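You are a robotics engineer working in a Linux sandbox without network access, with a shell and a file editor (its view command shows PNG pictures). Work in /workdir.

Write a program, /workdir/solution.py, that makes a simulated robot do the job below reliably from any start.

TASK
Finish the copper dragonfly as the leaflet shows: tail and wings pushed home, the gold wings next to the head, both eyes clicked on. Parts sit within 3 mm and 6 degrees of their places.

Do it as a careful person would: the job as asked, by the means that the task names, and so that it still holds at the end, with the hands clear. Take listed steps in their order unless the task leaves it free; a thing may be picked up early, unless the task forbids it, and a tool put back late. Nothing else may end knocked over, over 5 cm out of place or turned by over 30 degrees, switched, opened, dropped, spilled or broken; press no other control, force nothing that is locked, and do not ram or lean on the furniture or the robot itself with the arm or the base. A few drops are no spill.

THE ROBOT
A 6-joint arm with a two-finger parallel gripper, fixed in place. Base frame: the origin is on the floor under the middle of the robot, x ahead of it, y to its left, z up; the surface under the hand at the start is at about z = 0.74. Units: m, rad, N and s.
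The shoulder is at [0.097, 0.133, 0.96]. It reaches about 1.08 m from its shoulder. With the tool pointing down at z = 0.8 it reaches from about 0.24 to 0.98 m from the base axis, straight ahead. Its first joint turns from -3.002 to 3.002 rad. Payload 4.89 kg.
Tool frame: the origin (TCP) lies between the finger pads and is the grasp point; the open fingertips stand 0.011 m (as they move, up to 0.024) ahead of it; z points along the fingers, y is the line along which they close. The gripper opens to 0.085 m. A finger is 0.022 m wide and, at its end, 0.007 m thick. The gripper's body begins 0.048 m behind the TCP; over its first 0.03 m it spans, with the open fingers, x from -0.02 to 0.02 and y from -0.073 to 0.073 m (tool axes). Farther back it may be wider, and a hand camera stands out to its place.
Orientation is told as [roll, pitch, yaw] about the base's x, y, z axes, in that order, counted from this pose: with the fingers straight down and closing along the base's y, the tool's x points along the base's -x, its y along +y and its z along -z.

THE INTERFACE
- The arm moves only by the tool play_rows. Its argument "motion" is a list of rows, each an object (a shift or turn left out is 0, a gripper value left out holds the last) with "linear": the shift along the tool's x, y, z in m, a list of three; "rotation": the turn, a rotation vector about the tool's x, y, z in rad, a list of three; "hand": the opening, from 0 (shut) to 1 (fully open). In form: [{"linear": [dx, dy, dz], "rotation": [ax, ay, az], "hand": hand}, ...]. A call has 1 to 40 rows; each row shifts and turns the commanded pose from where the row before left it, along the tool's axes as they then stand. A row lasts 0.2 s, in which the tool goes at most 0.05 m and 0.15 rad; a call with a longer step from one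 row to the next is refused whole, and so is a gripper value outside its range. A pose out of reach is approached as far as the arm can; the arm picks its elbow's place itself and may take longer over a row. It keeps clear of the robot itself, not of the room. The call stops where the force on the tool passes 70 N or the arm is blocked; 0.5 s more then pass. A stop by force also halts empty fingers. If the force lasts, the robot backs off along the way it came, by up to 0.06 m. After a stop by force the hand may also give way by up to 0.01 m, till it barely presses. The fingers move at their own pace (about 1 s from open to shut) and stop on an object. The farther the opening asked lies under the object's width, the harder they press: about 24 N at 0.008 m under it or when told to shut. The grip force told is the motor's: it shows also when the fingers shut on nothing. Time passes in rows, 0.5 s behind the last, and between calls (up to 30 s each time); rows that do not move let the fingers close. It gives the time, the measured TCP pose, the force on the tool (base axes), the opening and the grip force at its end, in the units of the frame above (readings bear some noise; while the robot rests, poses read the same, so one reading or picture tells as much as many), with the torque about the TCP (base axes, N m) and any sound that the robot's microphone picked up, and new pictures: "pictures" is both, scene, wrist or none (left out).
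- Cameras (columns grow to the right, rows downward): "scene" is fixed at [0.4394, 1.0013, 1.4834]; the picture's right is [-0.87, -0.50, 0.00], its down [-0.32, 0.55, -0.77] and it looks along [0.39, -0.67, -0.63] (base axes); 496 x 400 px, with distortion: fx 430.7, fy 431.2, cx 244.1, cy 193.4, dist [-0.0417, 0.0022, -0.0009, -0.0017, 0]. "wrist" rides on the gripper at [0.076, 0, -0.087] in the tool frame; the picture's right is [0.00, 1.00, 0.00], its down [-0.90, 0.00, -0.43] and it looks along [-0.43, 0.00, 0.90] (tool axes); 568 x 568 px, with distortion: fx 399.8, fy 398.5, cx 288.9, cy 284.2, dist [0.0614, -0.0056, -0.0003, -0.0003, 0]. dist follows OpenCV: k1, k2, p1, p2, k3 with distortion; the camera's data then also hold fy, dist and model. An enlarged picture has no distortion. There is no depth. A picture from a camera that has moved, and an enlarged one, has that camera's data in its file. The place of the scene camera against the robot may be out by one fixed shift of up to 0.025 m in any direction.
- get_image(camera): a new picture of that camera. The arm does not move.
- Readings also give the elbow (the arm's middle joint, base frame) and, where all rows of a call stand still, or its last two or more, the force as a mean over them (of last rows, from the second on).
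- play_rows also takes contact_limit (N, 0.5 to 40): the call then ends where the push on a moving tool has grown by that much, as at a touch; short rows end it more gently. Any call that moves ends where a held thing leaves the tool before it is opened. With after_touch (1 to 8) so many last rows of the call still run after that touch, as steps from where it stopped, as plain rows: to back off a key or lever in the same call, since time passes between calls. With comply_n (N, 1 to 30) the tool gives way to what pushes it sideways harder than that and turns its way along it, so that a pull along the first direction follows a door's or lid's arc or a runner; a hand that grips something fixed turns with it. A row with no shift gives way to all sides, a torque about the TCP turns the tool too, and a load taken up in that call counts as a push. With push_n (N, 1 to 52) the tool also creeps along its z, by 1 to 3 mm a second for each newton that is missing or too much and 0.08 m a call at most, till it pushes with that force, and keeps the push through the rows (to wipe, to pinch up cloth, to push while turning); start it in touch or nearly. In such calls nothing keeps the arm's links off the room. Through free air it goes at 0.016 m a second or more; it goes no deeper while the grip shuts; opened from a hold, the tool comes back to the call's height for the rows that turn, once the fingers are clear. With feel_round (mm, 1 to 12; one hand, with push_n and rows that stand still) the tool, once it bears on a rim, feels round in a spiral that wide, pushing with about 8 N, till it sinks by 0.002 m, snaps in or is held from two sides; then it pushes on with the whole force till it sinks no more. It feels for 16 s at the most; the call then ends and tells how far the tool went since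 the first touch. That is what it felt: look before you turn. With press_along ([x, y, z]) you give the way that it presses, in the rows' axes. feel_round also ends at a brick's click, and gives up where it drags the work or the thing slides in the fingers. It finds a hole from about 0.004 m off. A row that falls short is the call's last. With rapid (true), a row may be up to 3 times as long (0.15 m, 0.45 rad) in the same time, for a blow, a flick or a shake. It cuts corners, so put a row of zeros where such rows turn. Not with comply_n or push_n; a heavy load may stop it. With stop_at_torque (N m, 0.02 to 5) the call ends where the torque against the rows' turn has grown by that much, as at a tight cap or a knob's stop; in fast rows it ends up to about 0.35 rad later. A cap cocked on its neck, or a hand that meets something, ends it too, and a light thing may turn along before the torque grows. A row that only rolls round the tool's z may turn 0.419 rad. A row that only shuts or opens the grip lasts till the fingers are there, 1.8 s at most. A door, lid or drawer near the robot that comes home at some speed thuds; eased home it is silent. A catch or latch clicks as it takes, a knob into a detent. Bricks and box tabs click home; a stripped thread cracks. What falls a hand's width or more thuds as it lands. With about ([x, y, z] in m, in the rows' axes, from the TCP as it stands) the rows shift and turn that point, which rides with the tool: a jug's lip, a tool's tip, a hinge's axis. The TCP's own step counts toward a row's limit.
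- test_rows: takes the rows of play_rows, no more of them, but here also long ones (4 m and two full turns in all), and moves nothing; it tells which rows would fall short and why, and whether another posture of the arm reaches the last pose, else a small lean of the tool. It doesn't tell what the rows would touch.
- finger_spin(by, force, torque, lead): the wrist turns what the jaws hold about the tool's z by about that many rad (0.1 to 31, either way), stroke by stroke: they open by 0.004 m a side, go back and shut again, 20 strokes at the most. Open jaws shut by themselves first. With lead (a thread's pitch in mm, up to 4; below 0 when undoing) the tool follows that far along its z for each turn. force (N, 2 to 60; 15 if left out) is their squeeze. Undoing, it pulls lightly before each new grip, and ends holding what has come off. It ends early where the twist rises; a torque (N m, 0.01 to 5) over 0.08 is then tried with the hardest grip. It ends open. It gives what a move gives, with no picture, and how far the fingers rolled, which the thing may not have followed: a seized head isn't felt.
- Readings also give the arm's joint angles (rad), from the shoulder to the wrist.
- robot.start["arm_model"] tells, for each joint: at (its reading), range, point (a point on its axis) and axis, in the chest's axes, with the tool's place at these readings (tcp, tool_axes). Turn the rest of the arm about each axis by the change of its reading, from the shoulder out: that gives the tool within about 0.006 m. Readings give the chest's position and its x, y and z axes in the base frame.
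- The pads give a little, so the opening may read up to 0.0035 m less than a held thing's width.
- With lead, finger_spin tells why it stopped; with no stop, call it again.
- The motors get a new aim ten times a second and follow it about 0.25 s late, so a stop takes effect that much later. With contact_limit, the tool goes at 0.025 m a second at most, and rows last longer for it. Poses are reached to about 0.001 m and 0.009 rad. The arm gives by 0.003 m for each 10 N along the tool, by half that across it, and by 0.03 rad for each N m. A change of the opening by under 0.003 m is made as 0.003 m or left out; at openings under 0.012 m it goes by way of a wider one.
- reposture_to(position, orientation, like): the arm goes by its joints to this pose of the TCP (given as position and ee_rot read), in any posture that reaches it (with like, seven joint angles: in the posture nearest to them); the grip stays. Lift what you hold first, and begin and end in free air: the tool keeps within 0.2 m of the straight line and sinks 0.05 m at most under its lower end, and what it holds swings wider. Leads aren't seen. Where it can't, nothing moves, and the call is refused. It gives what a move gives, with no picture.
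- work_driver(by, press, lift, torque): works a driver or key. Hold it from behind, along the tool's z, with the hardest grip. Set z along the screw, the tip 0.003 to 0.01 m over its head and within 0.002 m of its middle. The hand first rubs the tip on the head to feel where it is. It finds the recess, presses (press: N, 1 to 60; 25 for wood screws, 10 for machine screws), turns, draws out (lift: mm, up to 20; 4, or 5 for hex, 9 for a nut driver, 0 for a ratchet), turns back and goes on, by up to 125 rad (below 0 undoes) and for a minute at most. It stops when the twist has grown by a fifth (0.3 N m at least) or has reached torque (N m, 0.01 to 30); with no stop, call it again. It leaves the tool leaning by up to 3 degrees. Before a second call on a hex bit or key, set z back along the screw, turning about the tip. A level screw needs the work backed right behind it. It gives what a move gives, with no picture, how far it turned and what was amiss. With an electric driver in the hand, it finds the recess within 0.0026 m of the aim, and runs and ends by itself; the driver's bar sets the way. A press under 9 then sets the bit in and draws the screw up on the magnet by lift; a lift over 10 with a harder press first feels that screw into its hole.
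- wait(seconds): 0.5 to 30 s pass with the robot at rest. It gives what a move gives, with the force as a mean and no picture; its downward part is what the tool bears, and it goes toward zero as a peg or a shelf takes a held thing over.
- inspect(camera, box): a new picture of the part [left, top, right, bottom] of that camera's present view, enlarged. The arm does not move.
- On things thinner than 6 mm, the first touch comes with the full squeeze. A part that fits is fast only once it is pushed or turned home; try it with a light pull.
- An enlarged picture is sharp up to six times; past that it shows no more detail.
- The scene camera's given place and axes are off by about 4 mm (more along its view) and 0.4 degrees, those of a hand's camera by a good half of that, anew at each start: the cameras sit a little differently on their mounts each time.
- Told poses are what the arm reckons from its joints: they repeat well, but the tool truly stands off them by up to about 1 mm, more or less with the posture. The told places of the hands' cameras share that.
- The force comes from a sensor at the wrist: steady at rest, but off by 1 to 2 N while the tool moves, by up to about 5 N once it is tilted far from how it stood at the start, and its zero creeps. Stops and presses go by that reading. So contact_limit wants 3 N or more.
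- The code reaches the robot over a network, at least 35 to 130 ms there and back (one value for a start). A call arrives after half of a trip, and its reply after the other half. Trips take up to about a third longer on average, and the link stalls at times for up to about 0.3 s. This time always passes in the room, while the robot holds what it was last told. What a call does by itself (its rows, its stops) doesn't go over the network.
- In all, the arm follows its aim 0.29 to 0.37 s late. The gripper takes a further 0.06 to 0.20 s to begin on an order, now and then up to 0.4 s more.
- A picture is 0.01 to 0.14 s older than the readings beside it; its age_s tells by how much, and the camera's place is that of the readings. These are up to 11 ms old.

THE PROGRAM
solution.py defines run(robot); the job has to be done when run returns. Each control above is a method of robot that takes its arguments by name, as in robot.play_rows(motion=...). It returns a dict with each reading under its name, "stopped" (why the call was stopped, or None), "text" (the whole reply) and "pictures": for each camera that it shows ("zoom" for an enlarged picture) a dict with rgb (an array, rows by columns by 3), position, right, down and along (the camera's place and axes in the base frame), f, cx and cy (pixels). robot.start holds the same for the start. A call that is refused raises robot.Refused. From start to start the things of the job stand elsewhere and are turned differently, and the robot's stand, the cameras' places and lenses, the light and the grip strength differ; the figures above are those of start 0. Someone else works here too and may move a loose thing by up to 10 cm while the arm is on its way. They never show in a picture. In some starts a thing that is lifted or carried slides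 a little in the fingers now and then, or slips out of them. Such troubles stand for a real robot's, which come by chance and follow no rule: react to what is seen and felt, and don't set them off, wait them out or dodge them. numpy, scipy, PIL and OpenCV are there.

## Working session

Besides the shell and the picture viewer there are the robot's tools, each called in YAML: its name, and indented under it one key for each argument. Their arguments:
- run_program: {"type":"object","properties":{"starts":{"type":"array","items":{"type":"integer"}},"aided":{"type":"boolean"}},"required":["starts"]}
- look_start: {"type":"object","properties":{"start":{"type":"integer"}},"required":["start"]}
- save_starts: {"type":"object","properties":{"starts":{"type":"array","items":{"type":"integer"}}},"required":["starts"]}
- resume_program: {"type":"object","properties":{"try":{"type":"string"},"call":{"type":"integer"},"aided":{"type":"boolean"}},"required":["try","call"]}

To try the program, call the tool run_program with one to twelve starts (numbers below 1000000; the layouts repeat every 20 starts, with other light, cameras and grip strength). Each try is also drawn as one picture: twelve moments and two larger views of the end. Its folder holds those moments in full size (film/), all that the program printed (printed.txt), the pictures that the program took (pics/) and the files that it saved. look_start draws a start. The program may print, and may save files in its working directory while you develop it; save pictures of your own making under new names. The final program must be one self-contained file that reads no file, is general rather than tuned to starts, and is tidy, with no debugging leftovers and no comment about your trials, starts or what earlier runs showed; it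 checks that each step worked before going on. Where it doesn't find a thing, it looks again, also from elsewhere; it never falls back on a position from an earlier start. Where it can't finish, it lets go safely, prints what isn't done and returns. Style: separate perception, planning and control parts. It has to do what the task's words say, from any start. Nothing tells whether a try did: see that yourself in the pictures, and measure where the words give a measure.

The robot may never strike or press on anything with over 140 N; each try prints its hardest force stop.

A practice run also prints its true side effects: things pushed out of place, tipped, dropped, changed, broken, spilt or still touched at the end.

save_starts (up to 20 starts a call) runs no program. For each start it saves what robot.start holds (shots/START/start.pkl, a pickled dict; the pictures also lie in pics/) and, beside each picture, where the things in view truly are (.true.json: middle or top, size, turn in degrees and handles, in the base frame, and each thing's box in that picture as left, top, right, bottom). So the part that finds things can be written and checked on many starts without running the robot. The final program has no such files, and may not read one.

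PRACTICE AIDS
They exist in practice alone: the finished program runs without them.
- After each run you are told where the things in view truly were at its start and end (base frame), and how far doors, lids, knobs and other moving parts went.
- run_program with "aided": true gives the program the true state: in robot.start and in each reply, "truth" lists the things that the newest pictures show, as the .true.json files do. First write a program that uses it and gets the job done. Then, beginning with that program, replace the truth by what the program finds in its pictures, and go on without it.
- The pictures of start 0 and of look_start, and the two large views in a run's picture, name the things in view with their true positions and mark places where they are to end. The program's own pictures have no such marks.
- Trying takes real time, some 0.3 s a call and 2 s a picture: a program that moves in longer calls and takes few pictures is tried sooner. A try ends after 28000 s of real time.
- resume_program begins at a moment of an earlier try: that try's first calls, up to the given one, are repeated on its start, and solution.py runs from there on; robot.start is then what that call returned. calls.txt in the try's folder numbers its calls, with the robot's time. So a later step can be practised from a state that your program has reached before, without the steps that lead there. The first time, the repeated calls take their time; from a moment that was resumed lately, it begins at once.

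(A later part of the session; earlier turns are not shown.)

```bash
cd /workdir && cat src/30_fit.py src/40_survey.py src/45_scene.py
```

```text
# ======================================================================================
# Perception
# ======================================================================================

ARM_ERROR = 0.15 * MM  # the weight given to the told poses when views from several places are joined


def camera_pose(picture):
    axes = np.c_[picture["right"], picture["down"], picture["along"]]
    return frame(picture["position"], Rotation.from_matrix(axes).as_matrix())


def disc(radius):
    return cv2.getStructuringElement(cv2.MORPH_ELLIPSE, (2 * radius + 1,) * 2)


class View:
    """A wrist picture as a pinhole camera gives it; `hand` lists the shapes that stand in it."""

    def __init__(self, picture, mount_error, hand):
        self.f, self.centre = picture["f"], np.array([picture["cx"], picture["cy"]])
        self.rgb = np.ascontiguousarray(picture["rgb"], np.uint8)
        self.size = np.array(self.rgb.shape[1::-1])
        self.border = 6
        if picture.get("dist") is not None:
            ideal = np.array([[self.f, 0, self.centre[0]], [0, self.f, self.centre[1]], [0, 0, 1]])
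            lens = ideal.copy()
            lens[1, 1] = picture["fy"]
            maps = cv2.initUndistortRectifyMap(lens, np.array(picture["dist"], float), None, ideal,
                                               tuple(map(int, self.size)), cv2.CV_32FC1)
            self.rgb = cv2.remap(self.rgb, *maps, cv2.INTER_LINEAR, borderMode=cv2.BORDER_REPLICATE)
            self.border = 16
        self.smooth = cv2.GaussianBlur(self.rgb.astype(np.float32), (0, 0), 0.9)
        self.camera, self.hand = camera_pose(picture) @ mount_error, hand

    def pinhole(self, points):
        return points[..., :2] / np.maximum(points[..., 2:], 1e-3) * self.f + self.centre

    def project(self, points):
        return self.pinhole(apply(inv(self.camera), points))

    def rays(self, pixels):
        flat = (np.asarray(pixels, float) - self.centre) / self.f
        return np.concatenate([flat, np.ones_like(flat[..., :1])], -1) @ self.camera[:3, :3].T

    def on_level(self, pixels, height):
        """Where the pixels' rays meet a level plane."""
        rays = self.rays(pixels)
        return self.camera[:3, 3] + rays * (height - self.camera[2, 3]) / np.minimum(rays[..., 2:], -1e-3)

    def shows(self, points):
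        """Which points lie in the picture and are not behind the hand."""
        pixels = self.project(points)
        inside = ((pixels > self.border) & (pixels < self.size - 1 - self.border)).all(1)
        return inside & ~screened(self.hand, self.camera[:3, 3], points, 0.7 * MM)

    def covered(self, things, margin):
        """A mask of the pixels that the things take up, grown by a margin in pixels."""
        mask = np.zeros(self.rgb.shape[:2], np.uint8)
        for shape, pose in things:
            for solid in shape.solids:
                pixels = np.clip(self.project(apply(pose, solid)), -9000, 9000)
                cv2.fillConvexPoly(mask, cv2.convexHull(pixels.astype(np.int32)), 1)
        return cv2.dilate(mask, disc(margin)) > 0

    def pixel_size(self, point):
        return max(apply(inv(self.camera), point)[2], 0.03) / self.f

    def outline(self, shape, pose, screens=(), spacing=5):
        """The shape's visible edge points (in its own frame), their pixels and their normals."""
        eye = self.camera[:3, 3]
        step = spacing * self.pixel_size(pose[:3, 3])
        points, tangents = shape.outline(apply(inv(pose), eye), step)
        placed = apply(pose, points)
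        seen = self.shows(placed) & ~screened(screens, eye, placed)
        pixels = self.project(placed[seen])
        along = unit(self.project(apply(pose, (points + 0.1 * MM * tangents)[seen])) - pixels)
        return points[seen], pixels, along[:, ::-1] * (-1, 1)

    def edges_near(self, pixels, normals, reach, keep=4):
        """Offsets along the normals of the strongest sharp edges; soft shading does not count."""
        steps = np.arange(-reach - 5, reach + 6)
        across = pixels[:, None] + steps[:, None] * normals[:, None]
        profile = 0
        for slide in range(-2, 3):
            at = (across + slide * normals[:, None, ::-1] * (-1, 1)).astype(np.float32)
            profile = profile + cv2.remap(self.smooth, at, None, cv2.INTER_LINEAR, borderMode=cv2.BORDER_REPLICATE) / 5
        slope = (profile[:, 2:] - profile[:, :-2]) / 2
        here, around = slope[:, 3:-3], (slope[:, :-6] + slope[:, 6:]) / 2
        steep = np.linalg.norm(here, axis=2)
        sharp = np.minimum(((here - around) * here).sum(2) / (steep + 1e-6), steep)[:, 1:-1]
        before, peak, after = steep[:, :-2], steep[:, 1:-1], steep[:, 2:]
        is_edge = ((peak >= before) & (peak > after) & (sharp > 1.2) & (sharp > 0.4 * peak)
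                   & (sharp > 0.15 * sharp.max(1, keepdims=True)))
        offsets = steps[5:-5] + 0.5 * (before - after) / np.minimum(before - 2 * peak + after, -1e-6)
        best = np.argsort(-sharp * is_edge, axis=1)[:, :keep]
        return np.take_along_axis(np.where(is_edge, offsets, 1e3), best, 1)


@dataclass
class Fit:
    pose: np.ndarray
    score: float  # the share of the visible outline that lies on edges in the pictures


SURE, FOUND, LIKELY = 0.75, 0.66, 0.55  # scores; a thing is found anew at a higher one than it is tracked


def best_of(fits):
    return max(fits, key=lambda fit: fit.score)


def align(shape, views, place, unknowns, reach, screens=()):
    """Moves a shape's outline onto the edges in the views.

    place(x) gives the shape's pose as each view sees it; x is scaled to its prior's spread.
    Returns x and the share of the outline that met an edge.
    """
    x, score = np.zeros(unknowns), 0.0
    first = np.clip(reach / views[0].pixel_size(place(x)[0][:3, 3]), 4, 60)
    for span in np.r_[np.geomspace(first, 4, 6), 4].round().astype(int):
        poses = place(x)
        nudged = [place(x + 0.01 * nudge) for nudge in np.eye(unknowns)]
        slopes, offsets = [], []
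        for k, view in enumerate(views):
            points, pixels, normals = view.outline(shape, poses[k], screens)
            if len(points):
                offsets.append(view.edges_near(pixels, normals, span))
                slopes.append(np.stack([((view.project(apply(n[k], points)) - pixels) * normals).sum(1)
                                        for n in nudged], 1) / 0.01)
        if sum(map(len, offsets)) < 12:
            return x, 0.0
        slopes, offsets, step = np.vstack(slopes), np.vstack(offsets), np.zeros(unknowns)
        for limit in np.maximum(span * 0.85 ** np.arange(8), 1.5):
            misses = offsets - (slopes @ step)[:, None]
            miss = misses[np.arange(len(misses)), np.abs(misses).argmin(1)]
            weighted = slopes.T * np.clip(1 - (miss / limit) ** 2, 0, 1) ** 2 / limit ** 2
            step = np.linalg.solve(weighted @ slopes + np.eye(unknowns), weighted @ (miss + slopes @ step) - x)
        x, score = x + step, float(np.mean(np.abs(miss) < 1.3))
    return x, score


def refine(shape, pose, views, spread, reach, axes=np.eye(3), pivot=None, screens=()):
    """The pose near the given one that fits the views.

    spread: how far it may be off along and about the axes, in millimetres and degrees.
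    """
    if pivot is None:
        pivot = apply(pose, shape.middle)
    about, scale = frame(pivot, axes), np.array(spread) * np.repeat([MM, DEG], 3)
    local = inv(about) @ pose

    def place(x):
        first = about @ twist(x[:6] * scale) @ local
        return [first] + [frame(shift * ARM_ERROR) @ first for shift in x[6:].reshape(-1, 3)]

    x, score = align(shape, views, place, 3 + 3 * len(views), reach, screens)
    return Fit(rigid(place(x)[0]), score)


def calibrate(pose, views):
    """The body's pose and the error in the camera's mounting, from views from several sides."""
    body_spread = np.r_[[5 * MM] * 3, 0.1 * DEG, 0.1 * DEG, 3 * DEG]
    mount_spread = np.repeat([2 * MM, 0.25 * DEG], 3)

    def unpack(x):
        return pose @ twist(x[:6] * body_spread), twist(x[6:12] * mount_spread), x[12:].reshape(-1, 3) * ARM_ERROR

    def place(x):
        body, error, shifts = unpack(x)
        return [v.camera @ inv(frame(shift) @ v.camera @ error) @ body for v, shift in zip(views, shifts)]

    x, score = align(BODY, views, place, 12 + 3 * len(views), 8 * MM)
    body, error, _ = unpack(x)
    return Fit(body, score), error


class EdgeMap:
    """A shrunken view's edges, sorted by direction and widened, for matching whole outlines."""

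    SHRINK, BINS = 3, 12

    def __init__(self, view):
        self.view = view
        small = cv2.resize(view.smooth, None, fx=1 / self.SHRINK, fy=1 / self.SHRINK, interpolation=cv2.INTER_AREA)
        small = np.log(small + 20)
        du, dv = (cv2.Sobel(small, cv2.CV_32F, *order) / 8 for order in ((1, 0), (0, 1)))
        uu, vv, uv = (du * du).sum(2), (dv * dv).sum(2), (du * dv).sum(2)
        strength, angle = (uu + vv) / (uu + vv + 0.05 ** 2), np.arctan2(2 * uv, uu - vv) / 2
        self.layers = []
        for k in range(self.BINS):
            layer = (strength * np.cos(angle - k * np.pi / self.BINS) ** 12).astype(np.float32)
            self.layers.append(cv2.GaussianBlur(cv2.dilate(layer, np.ones((3, 3))), (0, 0), 1))

    def match(self, shape, pose, reach, screens):
        """How well the outline fits when slid by up to `reach`, and that slide in pixels."""
        _, pixels, normals = self.view.outline(shape, pose, screens, spacing=10)
        if len(pixels) < 8:
            return 0.0, np.zeros(2)
        span = int(min(reach / self.view.pixel_size(pose[:3, 3]) / self.SHRINK, 90)) + 1
        layers = np.pad(self.layers, ((0, 0), (span, span + 1), (span, span + 1)))
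        bins = np.round(np.arctan2(normals[:, 1], normals[:, 0]) / np.pi * self.BINS).astype(int) % self.BINS
        cells = ((pixels + 0.5) / self.SHRINK).astype(int)
        votes = sum(layers[k, v:v + 2 * span + 1, u:u + 2 * span + 1] for k, (u, v) in zip(bins, cells))
        row, column = np.unravel_index(votes.argmax(), votes.shape)
        return votes.max() / len(pixels), (np.array([column, row]) - span) * self.SHRINK


def propose(shape, view, attitudes, spot, reach, screens=(), count=4):
    """The likeliest poses near a spot, from attitudes (a height and a turn each) slid on the level."""
    edges, found = EdgeMap(view), []
    pixel = view.project(spot)
    for attitude in attitudes:
        centre = apply(attitude, shape.middle)
        guess = frame(view.on_level(pixel, centre[2]) - centre) @ attitude
        score, slide = edges.match(shape, guess, reach, screens)
        found.append(Fit(frame(view.on_level(pixel + slide, centre[2]) - centre) @ attitude, score))
    return sorted(found, key=lambda fit: -fit.score)[:count]


def colour_masks(view, table_colour):
    """Sorts the pixels by their colour as compared with the table's."""
    tone = np.log((view.smooth + 8) / (table_colour + 8)).astype(np.float32)
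    red, yellow, light = tone[..., 0] - tone[..., 1], tone[..., 1] - tone[..., 2], tone.mean(2)
    grey = (np.abs(red) < 0.11) & (yellow > -0.15) & (yellow < 0.2)
    blank = cv2.morphologyEx(light, cv2.MORPH_CLOSE, disc(3))
    printed = cv2.dilate((grey & (blank - light > 0.08) & (blank > 0.4)).astype(np.uint8), disc(32)) > 0
    paper = cv2.morphologyEx((grey & (light > 0.28) & printed).astype(np.uint8), cv2.MORPH_CLOSE, disc(8)) > 0
    return {"gold": (red > 0.2) & (yellow > 0.55),
            "green": (red < -0.18) & (yellow > 0),
            "copper": (red > 0.29) & (yellow > 0.1) & (yellow < 0.55) & (yellow < 1.3 * red),
            "blue": (yellow < -0.22) & (red < -0.15),
            "wood": (red > 0.09) & (red < 0.29) & (yellow > 0.18) & (yellow < 0.55) & (light > 0),
            "stone": grey & (light > 0.17),
            "paper": paper,
            "table": (red > -0.15) & (red < 0.08) & (yellow > -0.17) & (yellow < 0.1) & (light < 0.35)}


def lattice(xs, ys, z):
    return np.array([(x, y, z) for x in xs for y in ys]) * MM


def rim(half_x, half_y, z):
    steps = np.linspace(-0.8, 0.8, 5)
    return np.vstack([lattice((-half_x, half_x), steps * half_y, z), lattice(steps * half_x, (-half_y, half_y), z)])


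class Survey:
    """Wide views of the table, and where in them the things roughly are."""

    CELL = 5 * MM
    GRID = np.stack(np.meshgrid(np.arange(0.2, 1.45, CELL), np.arange(-0.7, 1.1, CELL), [0], indexing="ij"), -1)[:, :, 0]

    # A pattern's rows: a colour, points on one level that should (or should not) show it, and a weight.
    LEAFLET = [*(("paper", lattice([z / 2], np.linspace(-200, 200, 11), z), 0.2) for z in (10, 40, 100, 170)),
               *(("paper", lattice([z / 2], (-260, -225, 225, 260), z), -0.1) for z in (10, 40, 100)),
               ("table", lattice((-12, -30), np.linspace(-200, 200, 9), 0), 0.15),
               ("paper", lattice((-12, -30), np.linspace(-200, 200, 9), 0), -0.25),
               ("table", lattice([5], np.linspace(-200, 200, 11), 10), -0.3)]
    BOARD = [("wood", lattice((-76, -40, 0, 40, 76), (-110, -45, 45, 110), 18), 1),
             ("wood", rim(97, 130, 18), -0.7)]
    BODY = [("stone", rim(50, 65, 44), 0.5), ("stone", rim(82, 97, 44), -0.4),
            ("copper", lattice((-16, -8, 0, 8, 16), (-5, 5), 145), 0.5)]

    def __init__(self, views, table, table_colour=None):
        self.views, self.table = views, table
        if table_colour is None:
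            table_colour = np.median(np.vstack([self.middle_band(view) for view in views]), axis=0)
        self.table_colour = table_colour
        self.masks = [colour_masks(view, table_colour) for view in views]
        self.open = [~view.covered(view.hand, 6) for view in views]

    @staticmethod
    def middle_band(view):
        rows = len(view.smooth)
        return view.smooth[rows // 4:rows * 4 // 7].reshape(-1, 3)

    def layer(self, colour, height):
        """A map of a level: the share of the views that show the colour at each cell; 0.5 if unseen."""
        hits = seen = 0
        for view, masks, open_ in zip(self.views, self.masks, self.open):
            pixels = view.project(self.GRID + Z * (self.table + height)).astype(np.float32)
            hits = hits + cv2.remap((open_ & masks[colour]).astype(np.float32), pixels, None, cv2.INTER_LINEAR)
            seen = seen + cv2.remap(open_.astype(np.float32), pixels, None, cv2.INTER_LINEAR)
        return (hits + 0.01) / (seen + 0.02)

    def match(self, pattern, count, turned_by=90):
        """The places on the table, well apart, where the pattern fits best."""
        rows, columns = self.GRID.shape[:2]
        pad, yaws = 60, np.arange(-turned_by, turned_by, 2) * DEG
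        votes = np.zeros((len(yaws), rows, columns), np.float32)
        for colour, points, weight in pattern:
            layer = np.pad(self.layer(colour, points[0, 2]), pad) * (weight / len(points))
            for vote, yaw in zip(votes, yaws):
                for i, j, _ in np.round(apply(turn(Z * yaw), points) / self.CELL).astype(int) + pad:
                    vote += layer[i:i + rows, j:j + columns]
        found = []
        for _ in range(count):
            k, i, j = np.unravel_index(votes.argmax(), votes.shape)
            found.append(Fit(frame(self.GRID[i, j] + Z * self.table) @ turn(Z * yaws[k]), float(votes[k, i, j])))
            votes[:, np.linalg.norm(self.GRID - self.GRID[i, j], axis=2) < 0.16] = -1
        return found

    def fixtures(self, pattern, shape, count, turned_by=90):
        """The poses of big things that stand flat on the table, fitted to their colour's border."""
        views = [copy.copy(view) for view in self.views]
        for view, masks in zip(views, self.masks):
            view.smooth = cv2.GaussianBlur(np.dstack([masks[pattern[0][0]]] * 3) * np.float32(255), (0, 0), 1.2)
        return [refine(shape, fit.pose, views, (6, 6, 0.1, 0.01, 0.01, 3), 15 * MM).pose
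                for fit in self.match(pattern, count, turned_by) if fit.score > 0.35]

    def leaflets(self):
        """The leaflet, which faces the robot's side of the table."""
        return [(LEAFLET_BULK, pose) for pose in self.fixtures(self.LEAFLET, SHEET, 1, turned_by=50)]

    def boards(self, before):
        """The boards. The gold wing on one tells where its posts are; else they are as before."""
        gold, found = self.GRID[self.layer("gold", RACK_HEIGHT) > 0.55], []
        for pose in self.fixtures(self.BOARD, BOARD, 2):
            blade = apply(inv(pose), gold)[:, :2]
            blade = blade[(np.abs(blade) < BOARD.corners.max(0)[:2]).all(1)]
            if before:
                bulk, old = min(before, key=lambda board: distance(board[1], pose))
                flipped = old[:3, 0] @ pose[:3, 0] < 0
            elif len(blade) > 30:
                x, y = np.median(blade, axis=0)
                bulk, flipped = board_bulk(-1 if x * y > 0 else 1), y > 0
            else:
                bulk, flipped = BOARD, False
            found.append((bulk, pose @ turn(Z * np.pi * flipped)))
        return found

    def bodies(self):
        return [frame(Z * BODY_HEIGHT) @ fit.pose for fit in self.match(self.BODY, 2)]

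    def spots(self, colour, height, known, hub):
        """The patches of a colour that the known things don't explain: big, bright and near the hub first."""
        found = []
        for view, masks, open_ in zip(self.views, self.masks, self.open):
            mask = (masks[colour] & open_ & ~view.covered(known, 4)).astype(np.uint8)
            mask = cv2.morphologyEx(cv2.morphologyEx(mask, cv2.MORPH_OPEN, disc(1)), cv2.MORPH_CLOSE, disc(3))
            count, labels, stats, middles = cv2.connectedComponentsWithStats(mask)
            for label in range(1, count):
                spot, pixels = view.on_level(middles[label], self.table + height), stats[label, cv2.CC_STAT_AREA]
                if pixels >= 12 and 0.3 < np.hypot(*spot[:2]) < 1.2:
                    light = np.log((view.smooth[labels == label] + 8) / (self.table_colour + 8)).mean()
                    width = np.sqrt(pixels) * view.pixel_size(spot)
                    found.append((np.linalg.norm(spot - hub) / 0.4 - 4 * min(light + 0.2, 0) - np.log(width), spot))
        return [spot for _, spot in sorted(found, key=lambda patch: patch[0])]

    def confirms(self, part):
        """Whether some view shows the part's colour all over the place where it is thought to be."""
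        for view, masks, open_ in zip(self.views, self.masks, self.open):
            place = view.covered([(part.kind.shape, part.pose)], 0)
            if view.shows(part.middle[None])[0] and (masks[part.kind.colour] & open_)[place].mean() > 0.55:
                return True
        return False

    def clearings(self, radius):
        """Points with bare table all round them."""
        bare = cv2.morphologyEx((self.layer("table", 0) > 0.55).astype(np.uint8), cv2.MORPH_CLOSE, disc(1))
        inner = cv2.erode(bare, disc(int(radius / self.CELL)), borderValue=0) > 0
        return self.GRID[::4, ::4][inner[::4, ::4]] + Z * self.table


class Scene:
    """What is known about the things on the table."""

    def __init__(self):
        self.table = TABLE_HEIGHT
        self.body = None     # its pose
        self.fitted = {}     # for each step begun, the pose of its part in the body's frame
        self.loose = []      # the parts that lie about
        self.boards, self.leaflets = [], []
        self.clearings = np.zeros((0, 3))

    def pose_of(self, step):
        """Where the step's part is, or will be."""
        return self.body @ self.fitted[step] if step in self.fitted else self.seat_of(step)

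    def seat_of(self, step):
        return (self.pose_of(step.on) if step.on else self.body) @ step.seat

    def fitted_to(self, body, without=None):
        """The exact shapes of the fitted parts, if the body had this pose."""
        return [(step.kind.shape, body @ pose) for step, pose in self.fitted.items() if step is not without]

    def dragonfly(self, without=None):
        return [(BODY, self.body), (STONE, self.body)] + self.fitted_to(self.body, without)

    def obstacles(self, without=None):
        things = self.boards + self.leaflets + ([] if self.body is None else [(BODY_BULK, self.body)])
        things += [(step.kind.bulk, self.pose_of(step)) for step in self.fitted if step is not without]
        return things + [(part.kind.bulk, part.pose) for part in self.loose if part is not without]

    def levels(self, spot, margin):
        """The heights of the surfaces that a thing near the spot may lie on."""
        slabs = [(BOARD, pose, BOARD_HEIGHT) for _, pose in self.boards] + [(STONE, self.body, STONE_HEIGHT)]
        beyond = [(np.abs(apply(inv(pose), spot)) - shape.corners.max(0))[:2].max() for shape, pose, _ in slabs]
        heights = {height for (_, _, height), gap in zip(slabs, beyond) if gap < margin}
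        return [self.table + height for height in (heights | {0} if min(beyond) > -margin else heights)]

    def attitudes(self, kind, spot):
        """The ways a part may be lying near the spot, in every turn about the vertical."""
        lying = [frame(Z * level) @ rest for level in self.levels(spot, 0.03) for rest in kind.rests]
        if kind.racked:
            lying.append(frame(Z * (self.table + RACK_HEIGHT)))
        return [turn(Z * yaw * DEG) @ pose for pose in lying for yaw in range(0, 360, 4 if kind.racked else 12)]

    def settled(self, kind, pose):
        """A small part's pose, set right onto the surface if it all but rests there."""
        middle = apply(pose, kind.shape.middle)
        for level, rest, symmetry in itertools.product(self.levels(middle, 0.01), kind.rests, kind.symmetries):
            up, drop = (pose @ symmetry @ inv(rest))[:3, 2], middle[2] - level - apply(rest, kind.shape.middle)[2]
            if not kind.racked and abs(drop) < 2.5 * MM and np.linalg.norm(up - Z) * kind.size < 5 * MM:
                return frame(middle - Z * drop) @ swing(up, Z) @ frame(-middle) @ pose
        return pose


def recognise(kind, views, attitudes, spot, screens):
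    """The pose of a part that lies near the spot: from one view first, then fitted to all."""
    flat = [refine(kind.shape, guess.pose, views[:1], (4, 4, 2, 2, 2, 5), 5 * MM, screens=screens)
            for guess in propose(kind.shape, views[0], attitudes, spot, 0.03, screens, count=6)]
    fits = []
    for fit in sorted(flat, key=lambda fit: -fit.score)[:3]:
        middle = apply(fit.pose, kind.shape.middle)
        ray = unit(middle - views[0].camera[:3, 3])
        for shift in (0, 8 * MM, -8 * MM):
            fits.append(refine(kind.shape, frame(ray * shift) @ fit.pose, views, (4, 4, 5, 8, 8, 5), 6 * MM,
                               screens=screens))
            if fits[-1].score > SURE:
                return fits[-1]
    return best_of(fits)


def fit_in_hand(part, view, tool):
    """The pose of a held part, which may have slid, swung or, if it is round, rolled between the pads."""
    shape, pivot, pose = part.kind.close_up or part.kind.shape, apply(tool, (0, 0, 0.017)), tool @ part.pose

    def attempt(start, spread):
        return refine(shape, start, [view], spread, 3 * MM, tool[:3, :3], pivot)

    best = unmoved = attempt(pose, (2, 1, 2, 0.5, 3, 1))
    rolls = [0] if part.kind.racked else either_way(8)
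    changes = itertools.product(either_way(*range(5, 61, 5)), rolls, either_way(4))
    for swung, rolled, slid in sorted(changes, key=np.linalg.norm):
        if best.score > SURE:
            break
        rotvec = (tool[:3, 1] * swung + pose[:3, 2] * rolled) * DEG
        fit = attempt(frame(pivot + tool[:3, 2] * slid * MM) @ turn(rotvec) @ frame(-pivot) @ pose, (2, 1, 2, 2, 3, 2))
        if fit.score > max(best.score, unmoved.score + 0.12):
            best = fit
    if best is not unmoved:
        best = attempt(best.pose, (2, 1, 2, 2, 3, 2))
    return Fit(inv(tool) @ best.pose, best.score)
```

```bash
cd /workdir && cat src/50_plan.py src/60_moves.py
```

```text
# ======================================================================================
# Planning
# ======================================================================================

class Trouble(Exception):
    """A step could not be planned or did not work."""


class Kinematics:
    """The six-joint arm in its elbow-up posture, with the lengths that the robot reports."""

    def __init__(self, start):
        model = start["arm_model"]
        point, axis = np.array(model["point"]), np.array(model["axis"])
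        self.shoulder = point[0] + start["chest position"]
        self.upper = np.linalg.norm(np.cross(point[3] - point[1], axis[1]))
        self.fore = np.linalg.norm(np.cross(point[4] - point[3], axis[1]))
        self.aside = (point[5] - point[0]) @ axis[1]
        self.wrist = abs((point[6] - point[5]) @ axis[5])
        self.hand = (model["tcp"] - point[5]) @ axis[6]
        limits = np.delete(model["range"], 2, axis=0)
        self.low = np.maximum(limits[:, 0] + 0.12, [-9, -9, 0.2, -9, 0.5, -9])
        self.high = np.minimum(limits[:, 1] - 0.12, [9, 9, 9, 9, np.pi - 0.5, 9])

    def joints(self, tool):
        """The joint angles for a pose of the tool, or None if it is out of reach."""
        z = tool[:3, 2]
        centre = tool[:3, 3] - self.hand * z - self.shoulder
        radius = np.hypot(*centre[:2])
        if radius < 2 * self.aside:
            return None
        pan = heading(centre) - np.arcsin(self.aside / radius)
        out, left = np.array([np.cos(pan), np.sin(pan), 0]), np.array([-np.sin(pan), np.cos(pan), 0])
        pitch = np.arctan2(-z[2], z @ out)
        link = out * np.sin(pitch) + Z * np.cos(pitch)
        ahead, up = (centre - self.wrist * link) @ out, (centre - self.wrist * link)[2]
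        cosine = (ahead ** 2 + up ** 2 - self.upper ** 2 - self.fore ** 2) / (2 * self.upper * self.fore)
        if abs(cosine) > 1:
            return None
        elbow = np.arccos(cosine)
        lift = np.arctan2(ahead, up) - np.arctan2(self.fore * np.sin(elbow), self.upper + self.fore * cosine)
        q = np.array([pan, lift, elbow, lift + elbow + np.pi / 2 - pitch, np.arccos(z @ left),
                      np.arctan2(tool[:3, 1] @ link, -tool[:3, 0] @ link)])
        return q if (q > self.low).all() and (q < self.high).all() else None

    def posture(self, q):
        """The tool's pose at these joint angles, and spheres that cover the forearm and wrist."""
        out, left = np.array([np.cos(q[0]), np.sin(q[0]), 0]), np.array([-np.sin(q[0]), np.cos(q[0]), 0])
        pitch = q[1] + q[2] - q[3] + np.pi / 2
        upper, fore, link, square = (out * np.sin(a) + Z * np.cos(a)
                                     for a in (q[1], q[1] + q[2], pitch, pitch + np.pi / 2))
        elbow = self.shoulder + self.upper * upper
        wrist = elbow + self.fore * fore
        corner = wrist + self.aside * left
        z = square * np.sin(q[4]) + left * np.cos(q[4])
        y = left * np.sin(q[4]) - square * np.cos(q[4])
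        tool = frame(corner + self.wrist * link + self.hand * z, np.array([-link, y, z]).T) @ turn(Z * q[5])
        centres = np.vstack([np.linspace(elbow, wrist, 10), np.linspace(wrist - 0.03 * left, corner, 5),
                             np.linspace(corner - 0.03 * link, corner + self.wrist * link, 4)])
        return tool, np.c_[centres, np.full(len(centres), 0.058)]

    def strain(self, tool):
        """Grows from 0 as a pose within reach nears the end of any joint's range."""
        q = self.joints(tool)
        return 4 * np.clip(0.2 - np.minimum(q - self.low, self.high - q), 0, 1).sum()


def straight(start, goal, stride=0.02, sweep=0.13):
    """Poses along the straight way from start to goal, the start left out."""
    shift, rotvec = goal[:3, 3] - start[:3, 3], rotvec_of(inv(start) @ goal)
    count = int(max(np.linalg.norm(shift) / stride, np.linalg.norm(rotvec) / sweep)) + 1
    return [frame(shift * t) @ start @ turn(rotvec * t) for t in np.arange(1, count + 1) / count]


def backed(tool, length):
    """The pose drawn back along the fingers."""
    return tool @ frame(-Z * length)


class Space:
    """What the arm has to keep clear of, and the ways that lead through it.

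    A load is a table of spheres (x, y, z, radius) in the tool's frame: the hand and what it holds.
    """

    SKY = 0.205  # over this height nothing but the leaflet is in the way, wherever things are put

    def __init__(self, kinematics, table, obstacles):
        self.kinematics, self.table, self.obstacles = kinematics, table, obstacles
        solids = [np.array([[0, 0, 1, -table]])]
        solids += [planes @ inv(pose) for shape, pose in obstacles for planes in shape.planes]
        self.planes = np.vstack(solids)
        self.firsts = np.cumsum([0] + [len(planes) for planes in solids[:-1]])

    def including(self, obstacles):
        return Space(self.kinematics, self.table, self.obstacles + obstacles)

    def room(self, spheres):
        """For each sphere, the gap to the nearest obstacle."""
        heights = spheres[:, :3] @ self.planes[:, :3].T + self.planes[:, 3]
        return np.maximum.reduceat(heights, self.firsts, axis=1).min(1) - spheres[:, 3]

    def clearance(self, tool, load):
        """The least gap around the arm and its load; -1 if the pose is out of reach."""
        q = self.kinematics.joints(tool)
        if q is None:
            return -1.0
        carried = np.c_[apply(tool, load[:, :3]), load[:, 3]]
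        return self.room(np.vstack([carried, self.kinematics.posture(q)[1]])).min()

    def altitude(self, tool, load):
        return (apply(tool, load[:, :3])[:, 2] - load[:, 3]).min() - self.table

    def raised(self, tool, rise):
        """The pose lifted, and drawn in toward the shoulder as far as the reach asks."""
        inward = unit((self.kinematics.shoulder - tool[:3, 3]) * (1, 1, 0))
        for draw in np.arange(0, 0.2, 0.01):
            pose = frame(inward * draw + Z * max(rise, 0)) @ tool
            if self.kinematics.joints(pose) is not None:
                return pose
        return None

    def way_up(self, tool, load, altitude, margin=0.012):
        """A way from a pose up to an altitude on which the clearance widens to the margin."""
        gap = self.clearance(tool, load)
        asides = [np.array([np.cos(a), np.sin(a), 0.25]) for a in np.arange(8) * np.pi / 4]
        detours = [0 * Z, *(-tool[:3, 2] * d for d in (0.05, 0.12)), *(a * d for d in (0.04, 0.09) for a in asides)]
        for detour in detours:
            via = frame(detour) @ tool
            top = self.raised(via, altitude - self.altitude(via, load))
            if top is not None:
                path = [tool] + straight(tool, via, 0.015) + straight(via, top, 0.015)
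                if all(self.clearance(pose, load) > min(margin, gap - MM + 0.05 * distance(pose, tool))
                       for pose in path):
                    return path
        return None

    def sweep(self, start, goal):
        """Poses from start to goal with every joint turning evenly, so that none meets its end."""
        a, b = self.kinematics.joints(start), self.kinematics.joints(goal)
        turning = max(np.abs(b - a).max(), abs(b[0] - a[0] - b[5] + a[5]))
        count = int(max(distance(start, goal) / 0.03, turning / 0.11)) + 1
        return [self.kinematics.posture(q)[0] for q in np.linspace(a, b, count + 1)[1:]]

    def route(self, start, goal, load):
        """The way up from the start, across over everything, and down to the goal."""
        if self.clearance(goal, load) > 0:
            for margin, altitude in itertools.product((0.012, 0.003), self.SKY + np.array([0.01, 0.05, 0.1, 0.18])):
                up, down = (self.way_up(end, load, altitude, margin) for end in (start, goal))
                if up and down:
                    across = self.sweep(up[-1], down[-1])
                    if all(self.altitude(pose, load) > self.SKY and self.clearance(pose, load) > margin
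                           for pose in across):
                        return up, across, down[::-1]
        raise Trouble("there is no clear way for the arm")


def facing(mount, azimuth, elevation):
    """The tool's attitude in which the camera sees along this bearing just over the fingers."""
    dip = elevation - 0.2
    along = np.array([np.cos(azimuth) * np.cos(dip), np.sin(azimuth) * np.cos(dip), -np.sin(dip)])
    right = np.array([-np.sin(azimuth), np.cos(azimuth), 0])
    return np.c_[right, np.cross(along, right), along] @ mount[:3, :3].T


def facings(mount, azimuth, elevation):
    """Attitudes round the wished bearing, each with the cost of straying from it."""
    return [(abs(spin) + 3 * abs(dip), facing(mount, azimuth + spin, elevation + dip))
            for spin in np.arange(-6, 6) * 30 * DEG for dip in (0, -0.2, -0.4, -0.6, 0.2) if elevation + dip > 0.25]


def choose_viewpoint(space, load, mount, attitudes, marks, away, screens, in_hand):
    """The free pose, in one of the attitudes, from which the camera best sees the marks."""
    target, options = marks.mean(0), []
    bearings = [(0, (0, -0.2, 1)), (0.2, (0, -0.38, 1)), (0.3, (0.38, -0.33, 1)), (0.3, (-0.38, -0.33, 1))]
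    for (cost, axes), (extra, bearing), back in itertools.product(attitudes, bearings, (0, 0.04, 0.08, 0.15)):
        sight = axes @ apply(mount, unit(bearing) * (away + back))
        options.append((cost + extra + 8 * back, frame(target - sight, axes)))
    best, best_cost = None, np.inf
    for cost, tool in sorted(options, key=lambda option: option[0]):
        if cost > best_cost:
            break
        cost += 15 * max(Space.SKY - space.altitude(tool, load), 0)
        if cost < best_cost and space.clearance(tool, load) > 0.02:
            things = screens + [(shape, tool @ pose) for shape, pose in in_hand]
            cost += 12 * screened(things, (tool @ mount)[:3, 3], marks).mean() + space.kinematics.strain(tool)
            if cost < best_cost:
                best, best_cost = tool, cost
    if best is None:
        raise Trouble("there is no free place to look from")
    return best


HOVER = 35 * MM     # how far behind its grasp the open hand waits
LIFT = 30 * MM      # how far a part is raised straight up from where it lies
RUN_UP = 16 * MM    # how far from its seat a part is lined up with it
REGRASP = 3.0       # the cost of setting a part down on its way


@dataclass
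class Hold:
    """A way to have the hand on a part in a certain place."""
    grasp: Grasp
    pose: np.ndarray  # the part's, with the symmetry that suits the grasp
    opening: float
    cost: float

    @property
    def tool(self):
        return self.pose @ self.grasp.tool


def find_holds(space, kind, pose, leave, grasp_list, lean_cost=2.0):
    """For each grasp that can be had on a part at this pose, the best hold.

    `leave` is the shift with which the part is taken from there, or brought there in reverse.
    """
    holds, with_part = {}, space.including([(kind.bulk, pose)])
    for grasp in grasp_list:
        options = []
        for symmetry in kind.symmetries:
            tool = pose @ symmetry @ grasp.tool
            tilt = np.arccos(np.clip(-tool[2, 2], -1, 1))
            if tilt > 1.6 or any(space.kinematics.joints(p) is None for p in (tool, frame(leave) @ tool)):
                continue
            for play, narrow in ((12 * MM, 0), (7 * MM, 0.5)):
                hand = hand_spheres(grasp.width + play)
                gap = space.clearance(backed(tool, 6 * MM), hand)
                if gap > 1.5 * MM and space.clearance(tool, hand) > 0:
                    cost = (grasp.cost + lean_cost * min(grasp.lean ** 2, 1) + tilt ** 2 + narrow
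                            + 2.5 * max(1 - gap / (6 * MM), 0) + space.kinematics.strain(tool))
                    options.append(Hold(grasp, pose @ symmetry, grasp.width + play, cost))
                if abs(gap) > 5 * MM:
                    break
        for hold in sorted(options, key=lambda hold: hold.cost)[:4]:
            hand = hand_spheres(hold.opening)
            if (all(with_part.clearance(p, hand) > 0 for p in straight(hold.tool, backed(hold.tool, HOVER), 0.01))
                    and all(space.clearance(p, hand) > 0 for p in straight(hold.tool, frame(leave) @ hold.tool, 0.01))
                    and all(space.way_up(p, hand, Space.SKY, 0.006)
                            for p in (backed(hold.tool, HOVER), frame(leave) @ hold.tool))):
                holds[grasp] = hold
                break
    return holds


def seat_holds(space, kind, seat, grasp_list):
    """Holds for pushing a part home; a push wants a grasp that leans little."""
    return find_holds(space, kind, seat, seat[:3, :3] @ kind.axis * (kind.depth + RUN_UP), grasp_list, lean_cost=7)


def cheapest(holds, onward):
    """The least sum of a hold's cost and the cost of going on with its grasp, and that grasp."""
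    return min(((hold.cost + onward[grasp].cost, grasp) for grasp, hold in holds.items() if grasp in onward),
               key=lambda pair: pair[0], default=(np.inf, None))


@dataclass
class Move:
    """Taking a part up, to be set down again at `stopover` or else brought to its seat."""
    part: Part
    pick: Hold
    stopover: Hold
    cost: float


class Planner:
    """Chooses how each part gets from where it lies to its seat."""

    def __init__(self, kinematics, scene):
        self.kinematics, self.scene = kinematics, scene

    def space(self, without=None, before=None):
        """The space as it is, or as it will be once the steps before the given one are done."""
        scene = self.scene
        coming = [step for step in STEPS[:STEPS.index(before)] if step not in scene.fitted] if before else []
        return Space(self.kinematics, scene.table,
                     scene.obstacles(without) + [(step.kind.bulk, scene.pose_of(step)) for step in coming])

    def free_spots(self, part=None, count=3):
        """Roomy places on the table, near the body and well away from the table's near edge."""
        scene = self.scene
        nearest = min(apply(pose, shape.corners)[:, 0].min() for shape, pose in scene.boards + [(STONE, scene.body)])
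        spots = scene.clearings[scene.clearings[:, 0] > nearest + 0.05]
        space = Space(self.kinematics, 0, self.space(part, STEPS[-1]).obstacles)
        room = np.min([space.room(np.c_[spots + Z * height, np.zeros(len(spots))]) for height in (0.02, 0.16)], axis=0)
        radius = np.linalg.norm((spots - self.kinematics.shoulder)[:, :2], axis=1)
        cost = (20 * np.maximum(0.13 - room, 0) + 8 * np.maximum(np.abs(radius - 0.6) - 0.08, 0)
                + np.linalg.norm(spots - scene.body[:3, 3], axis=1))
        chosen = []
        for index in np.argsort(cost):
            if room[index] > 0.05 and all(np.linalg.norm(spots[index] - other) > 0.09 for other in chosen):
                chosen.append(spots[index])
        return chosen[:count]

    def stopovers(self, part, step, picks, seats):
        """For each grasp, where best to set the part down, costed with the rest of its way."""
        kind, space = part.kind, self.space(part, step)
        yaws = [np.eye(4)] if kind.snaps else spins_about(Z, 8)
        rests = kind.rests[:1] if kind.snaps else kind.rests[:2]
        onward = {}
        for spot in self.free_spots(part):
            places = [find_holds(space, kind, frame(spot) @ yaw @ rest, Z * LIFT, kind.grasps)
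                      for yaw in yaws for rest in rests]
            for following in (seats, onward):
                for holds, (rest_of_way, _) in zip(places, [cheapest(holds, following) for holds in places]):
                    for grasp, hold in holds.items():
                        cost = hold.cost + REGRASP + rest_of_way
                        if cost < (onward[grasp].cost - 0.3 if grasp in onward else np.inf):
                            onward[grasp] = replace(hold, cost=cost)
            if onward.keys() & picks.keys():
                break
        return onward

    def move(self, part, step, early=False):
        """The first leg of the part's cheapest way to the step's seat.

        With `early`, a leg to a stopover is made now, and all else when it is the step's turn.
        """
        kind, later = part.kind, self.space(part, step)
        seats = seat_holds(later, kind, self.scene.seat_of(step), kind.grasps)
        picks = find_holds(later, kind, part.pose, Z * LIFT, kind.grasps)
        cost, grasp = cheapest(picks, seats)
        best = Move(part, picks.get(grasp), None, cost)
        if seats and cost > REGRASP + min(hold.cost for hold in seats.values()):
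            if early:
                picks = find_holds(self.space(part), kind, part.pose, Z * LIFT, kind.grasps)
            stopovers = self.stopovers(part, step, picks, seats)
            cost, grasp = cheapest(picks, stopovers)
            if cost < best.cost:
                best = Move(part, picks[grasp], stopovers[grasp], cost)
        return best

    def moves(self, kind, early=False):
        """The moves for the open steps of one kind, with like parts shared out at the least cost."""
        steps = [step for step in STEPS if step.kind is kind and step not in self.scene.fitted]
        parts = [part for part in self.scene.loose if part.kind is kind]
        table = {(part, step): self.move(part, step, early) for part in parts for step in steps}
        return min(([table[pair] for pair in zip(order, steps)] for order in itertools.permutations(parts)),
                   key=lambda moves: sum(min(move.cost, 99) for move in moves))

    def resting_hold(self, kind, grasp):
        """How to lay down a part that sits in the hand in a way that is of no use."""
        space = self.space()
        for drop, rest in itertools.product(np.array([0, 4, 8, 14, 24]) * MM, kind.rests):
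            for spot in self.free_spots():
                holds = [hold for yaw in spins_about(Z, 8) for hold in
                         find_holds(space, kind, frame(spot + Z * drop) @ yaw @ rest, Z * LIFT, [grasp]).values()]
                if holds:
                    return min(holds, key=lambda hold: hold.cost)
        raise Trouble(f"there is nowhere to lay the {kind.name} down")
```

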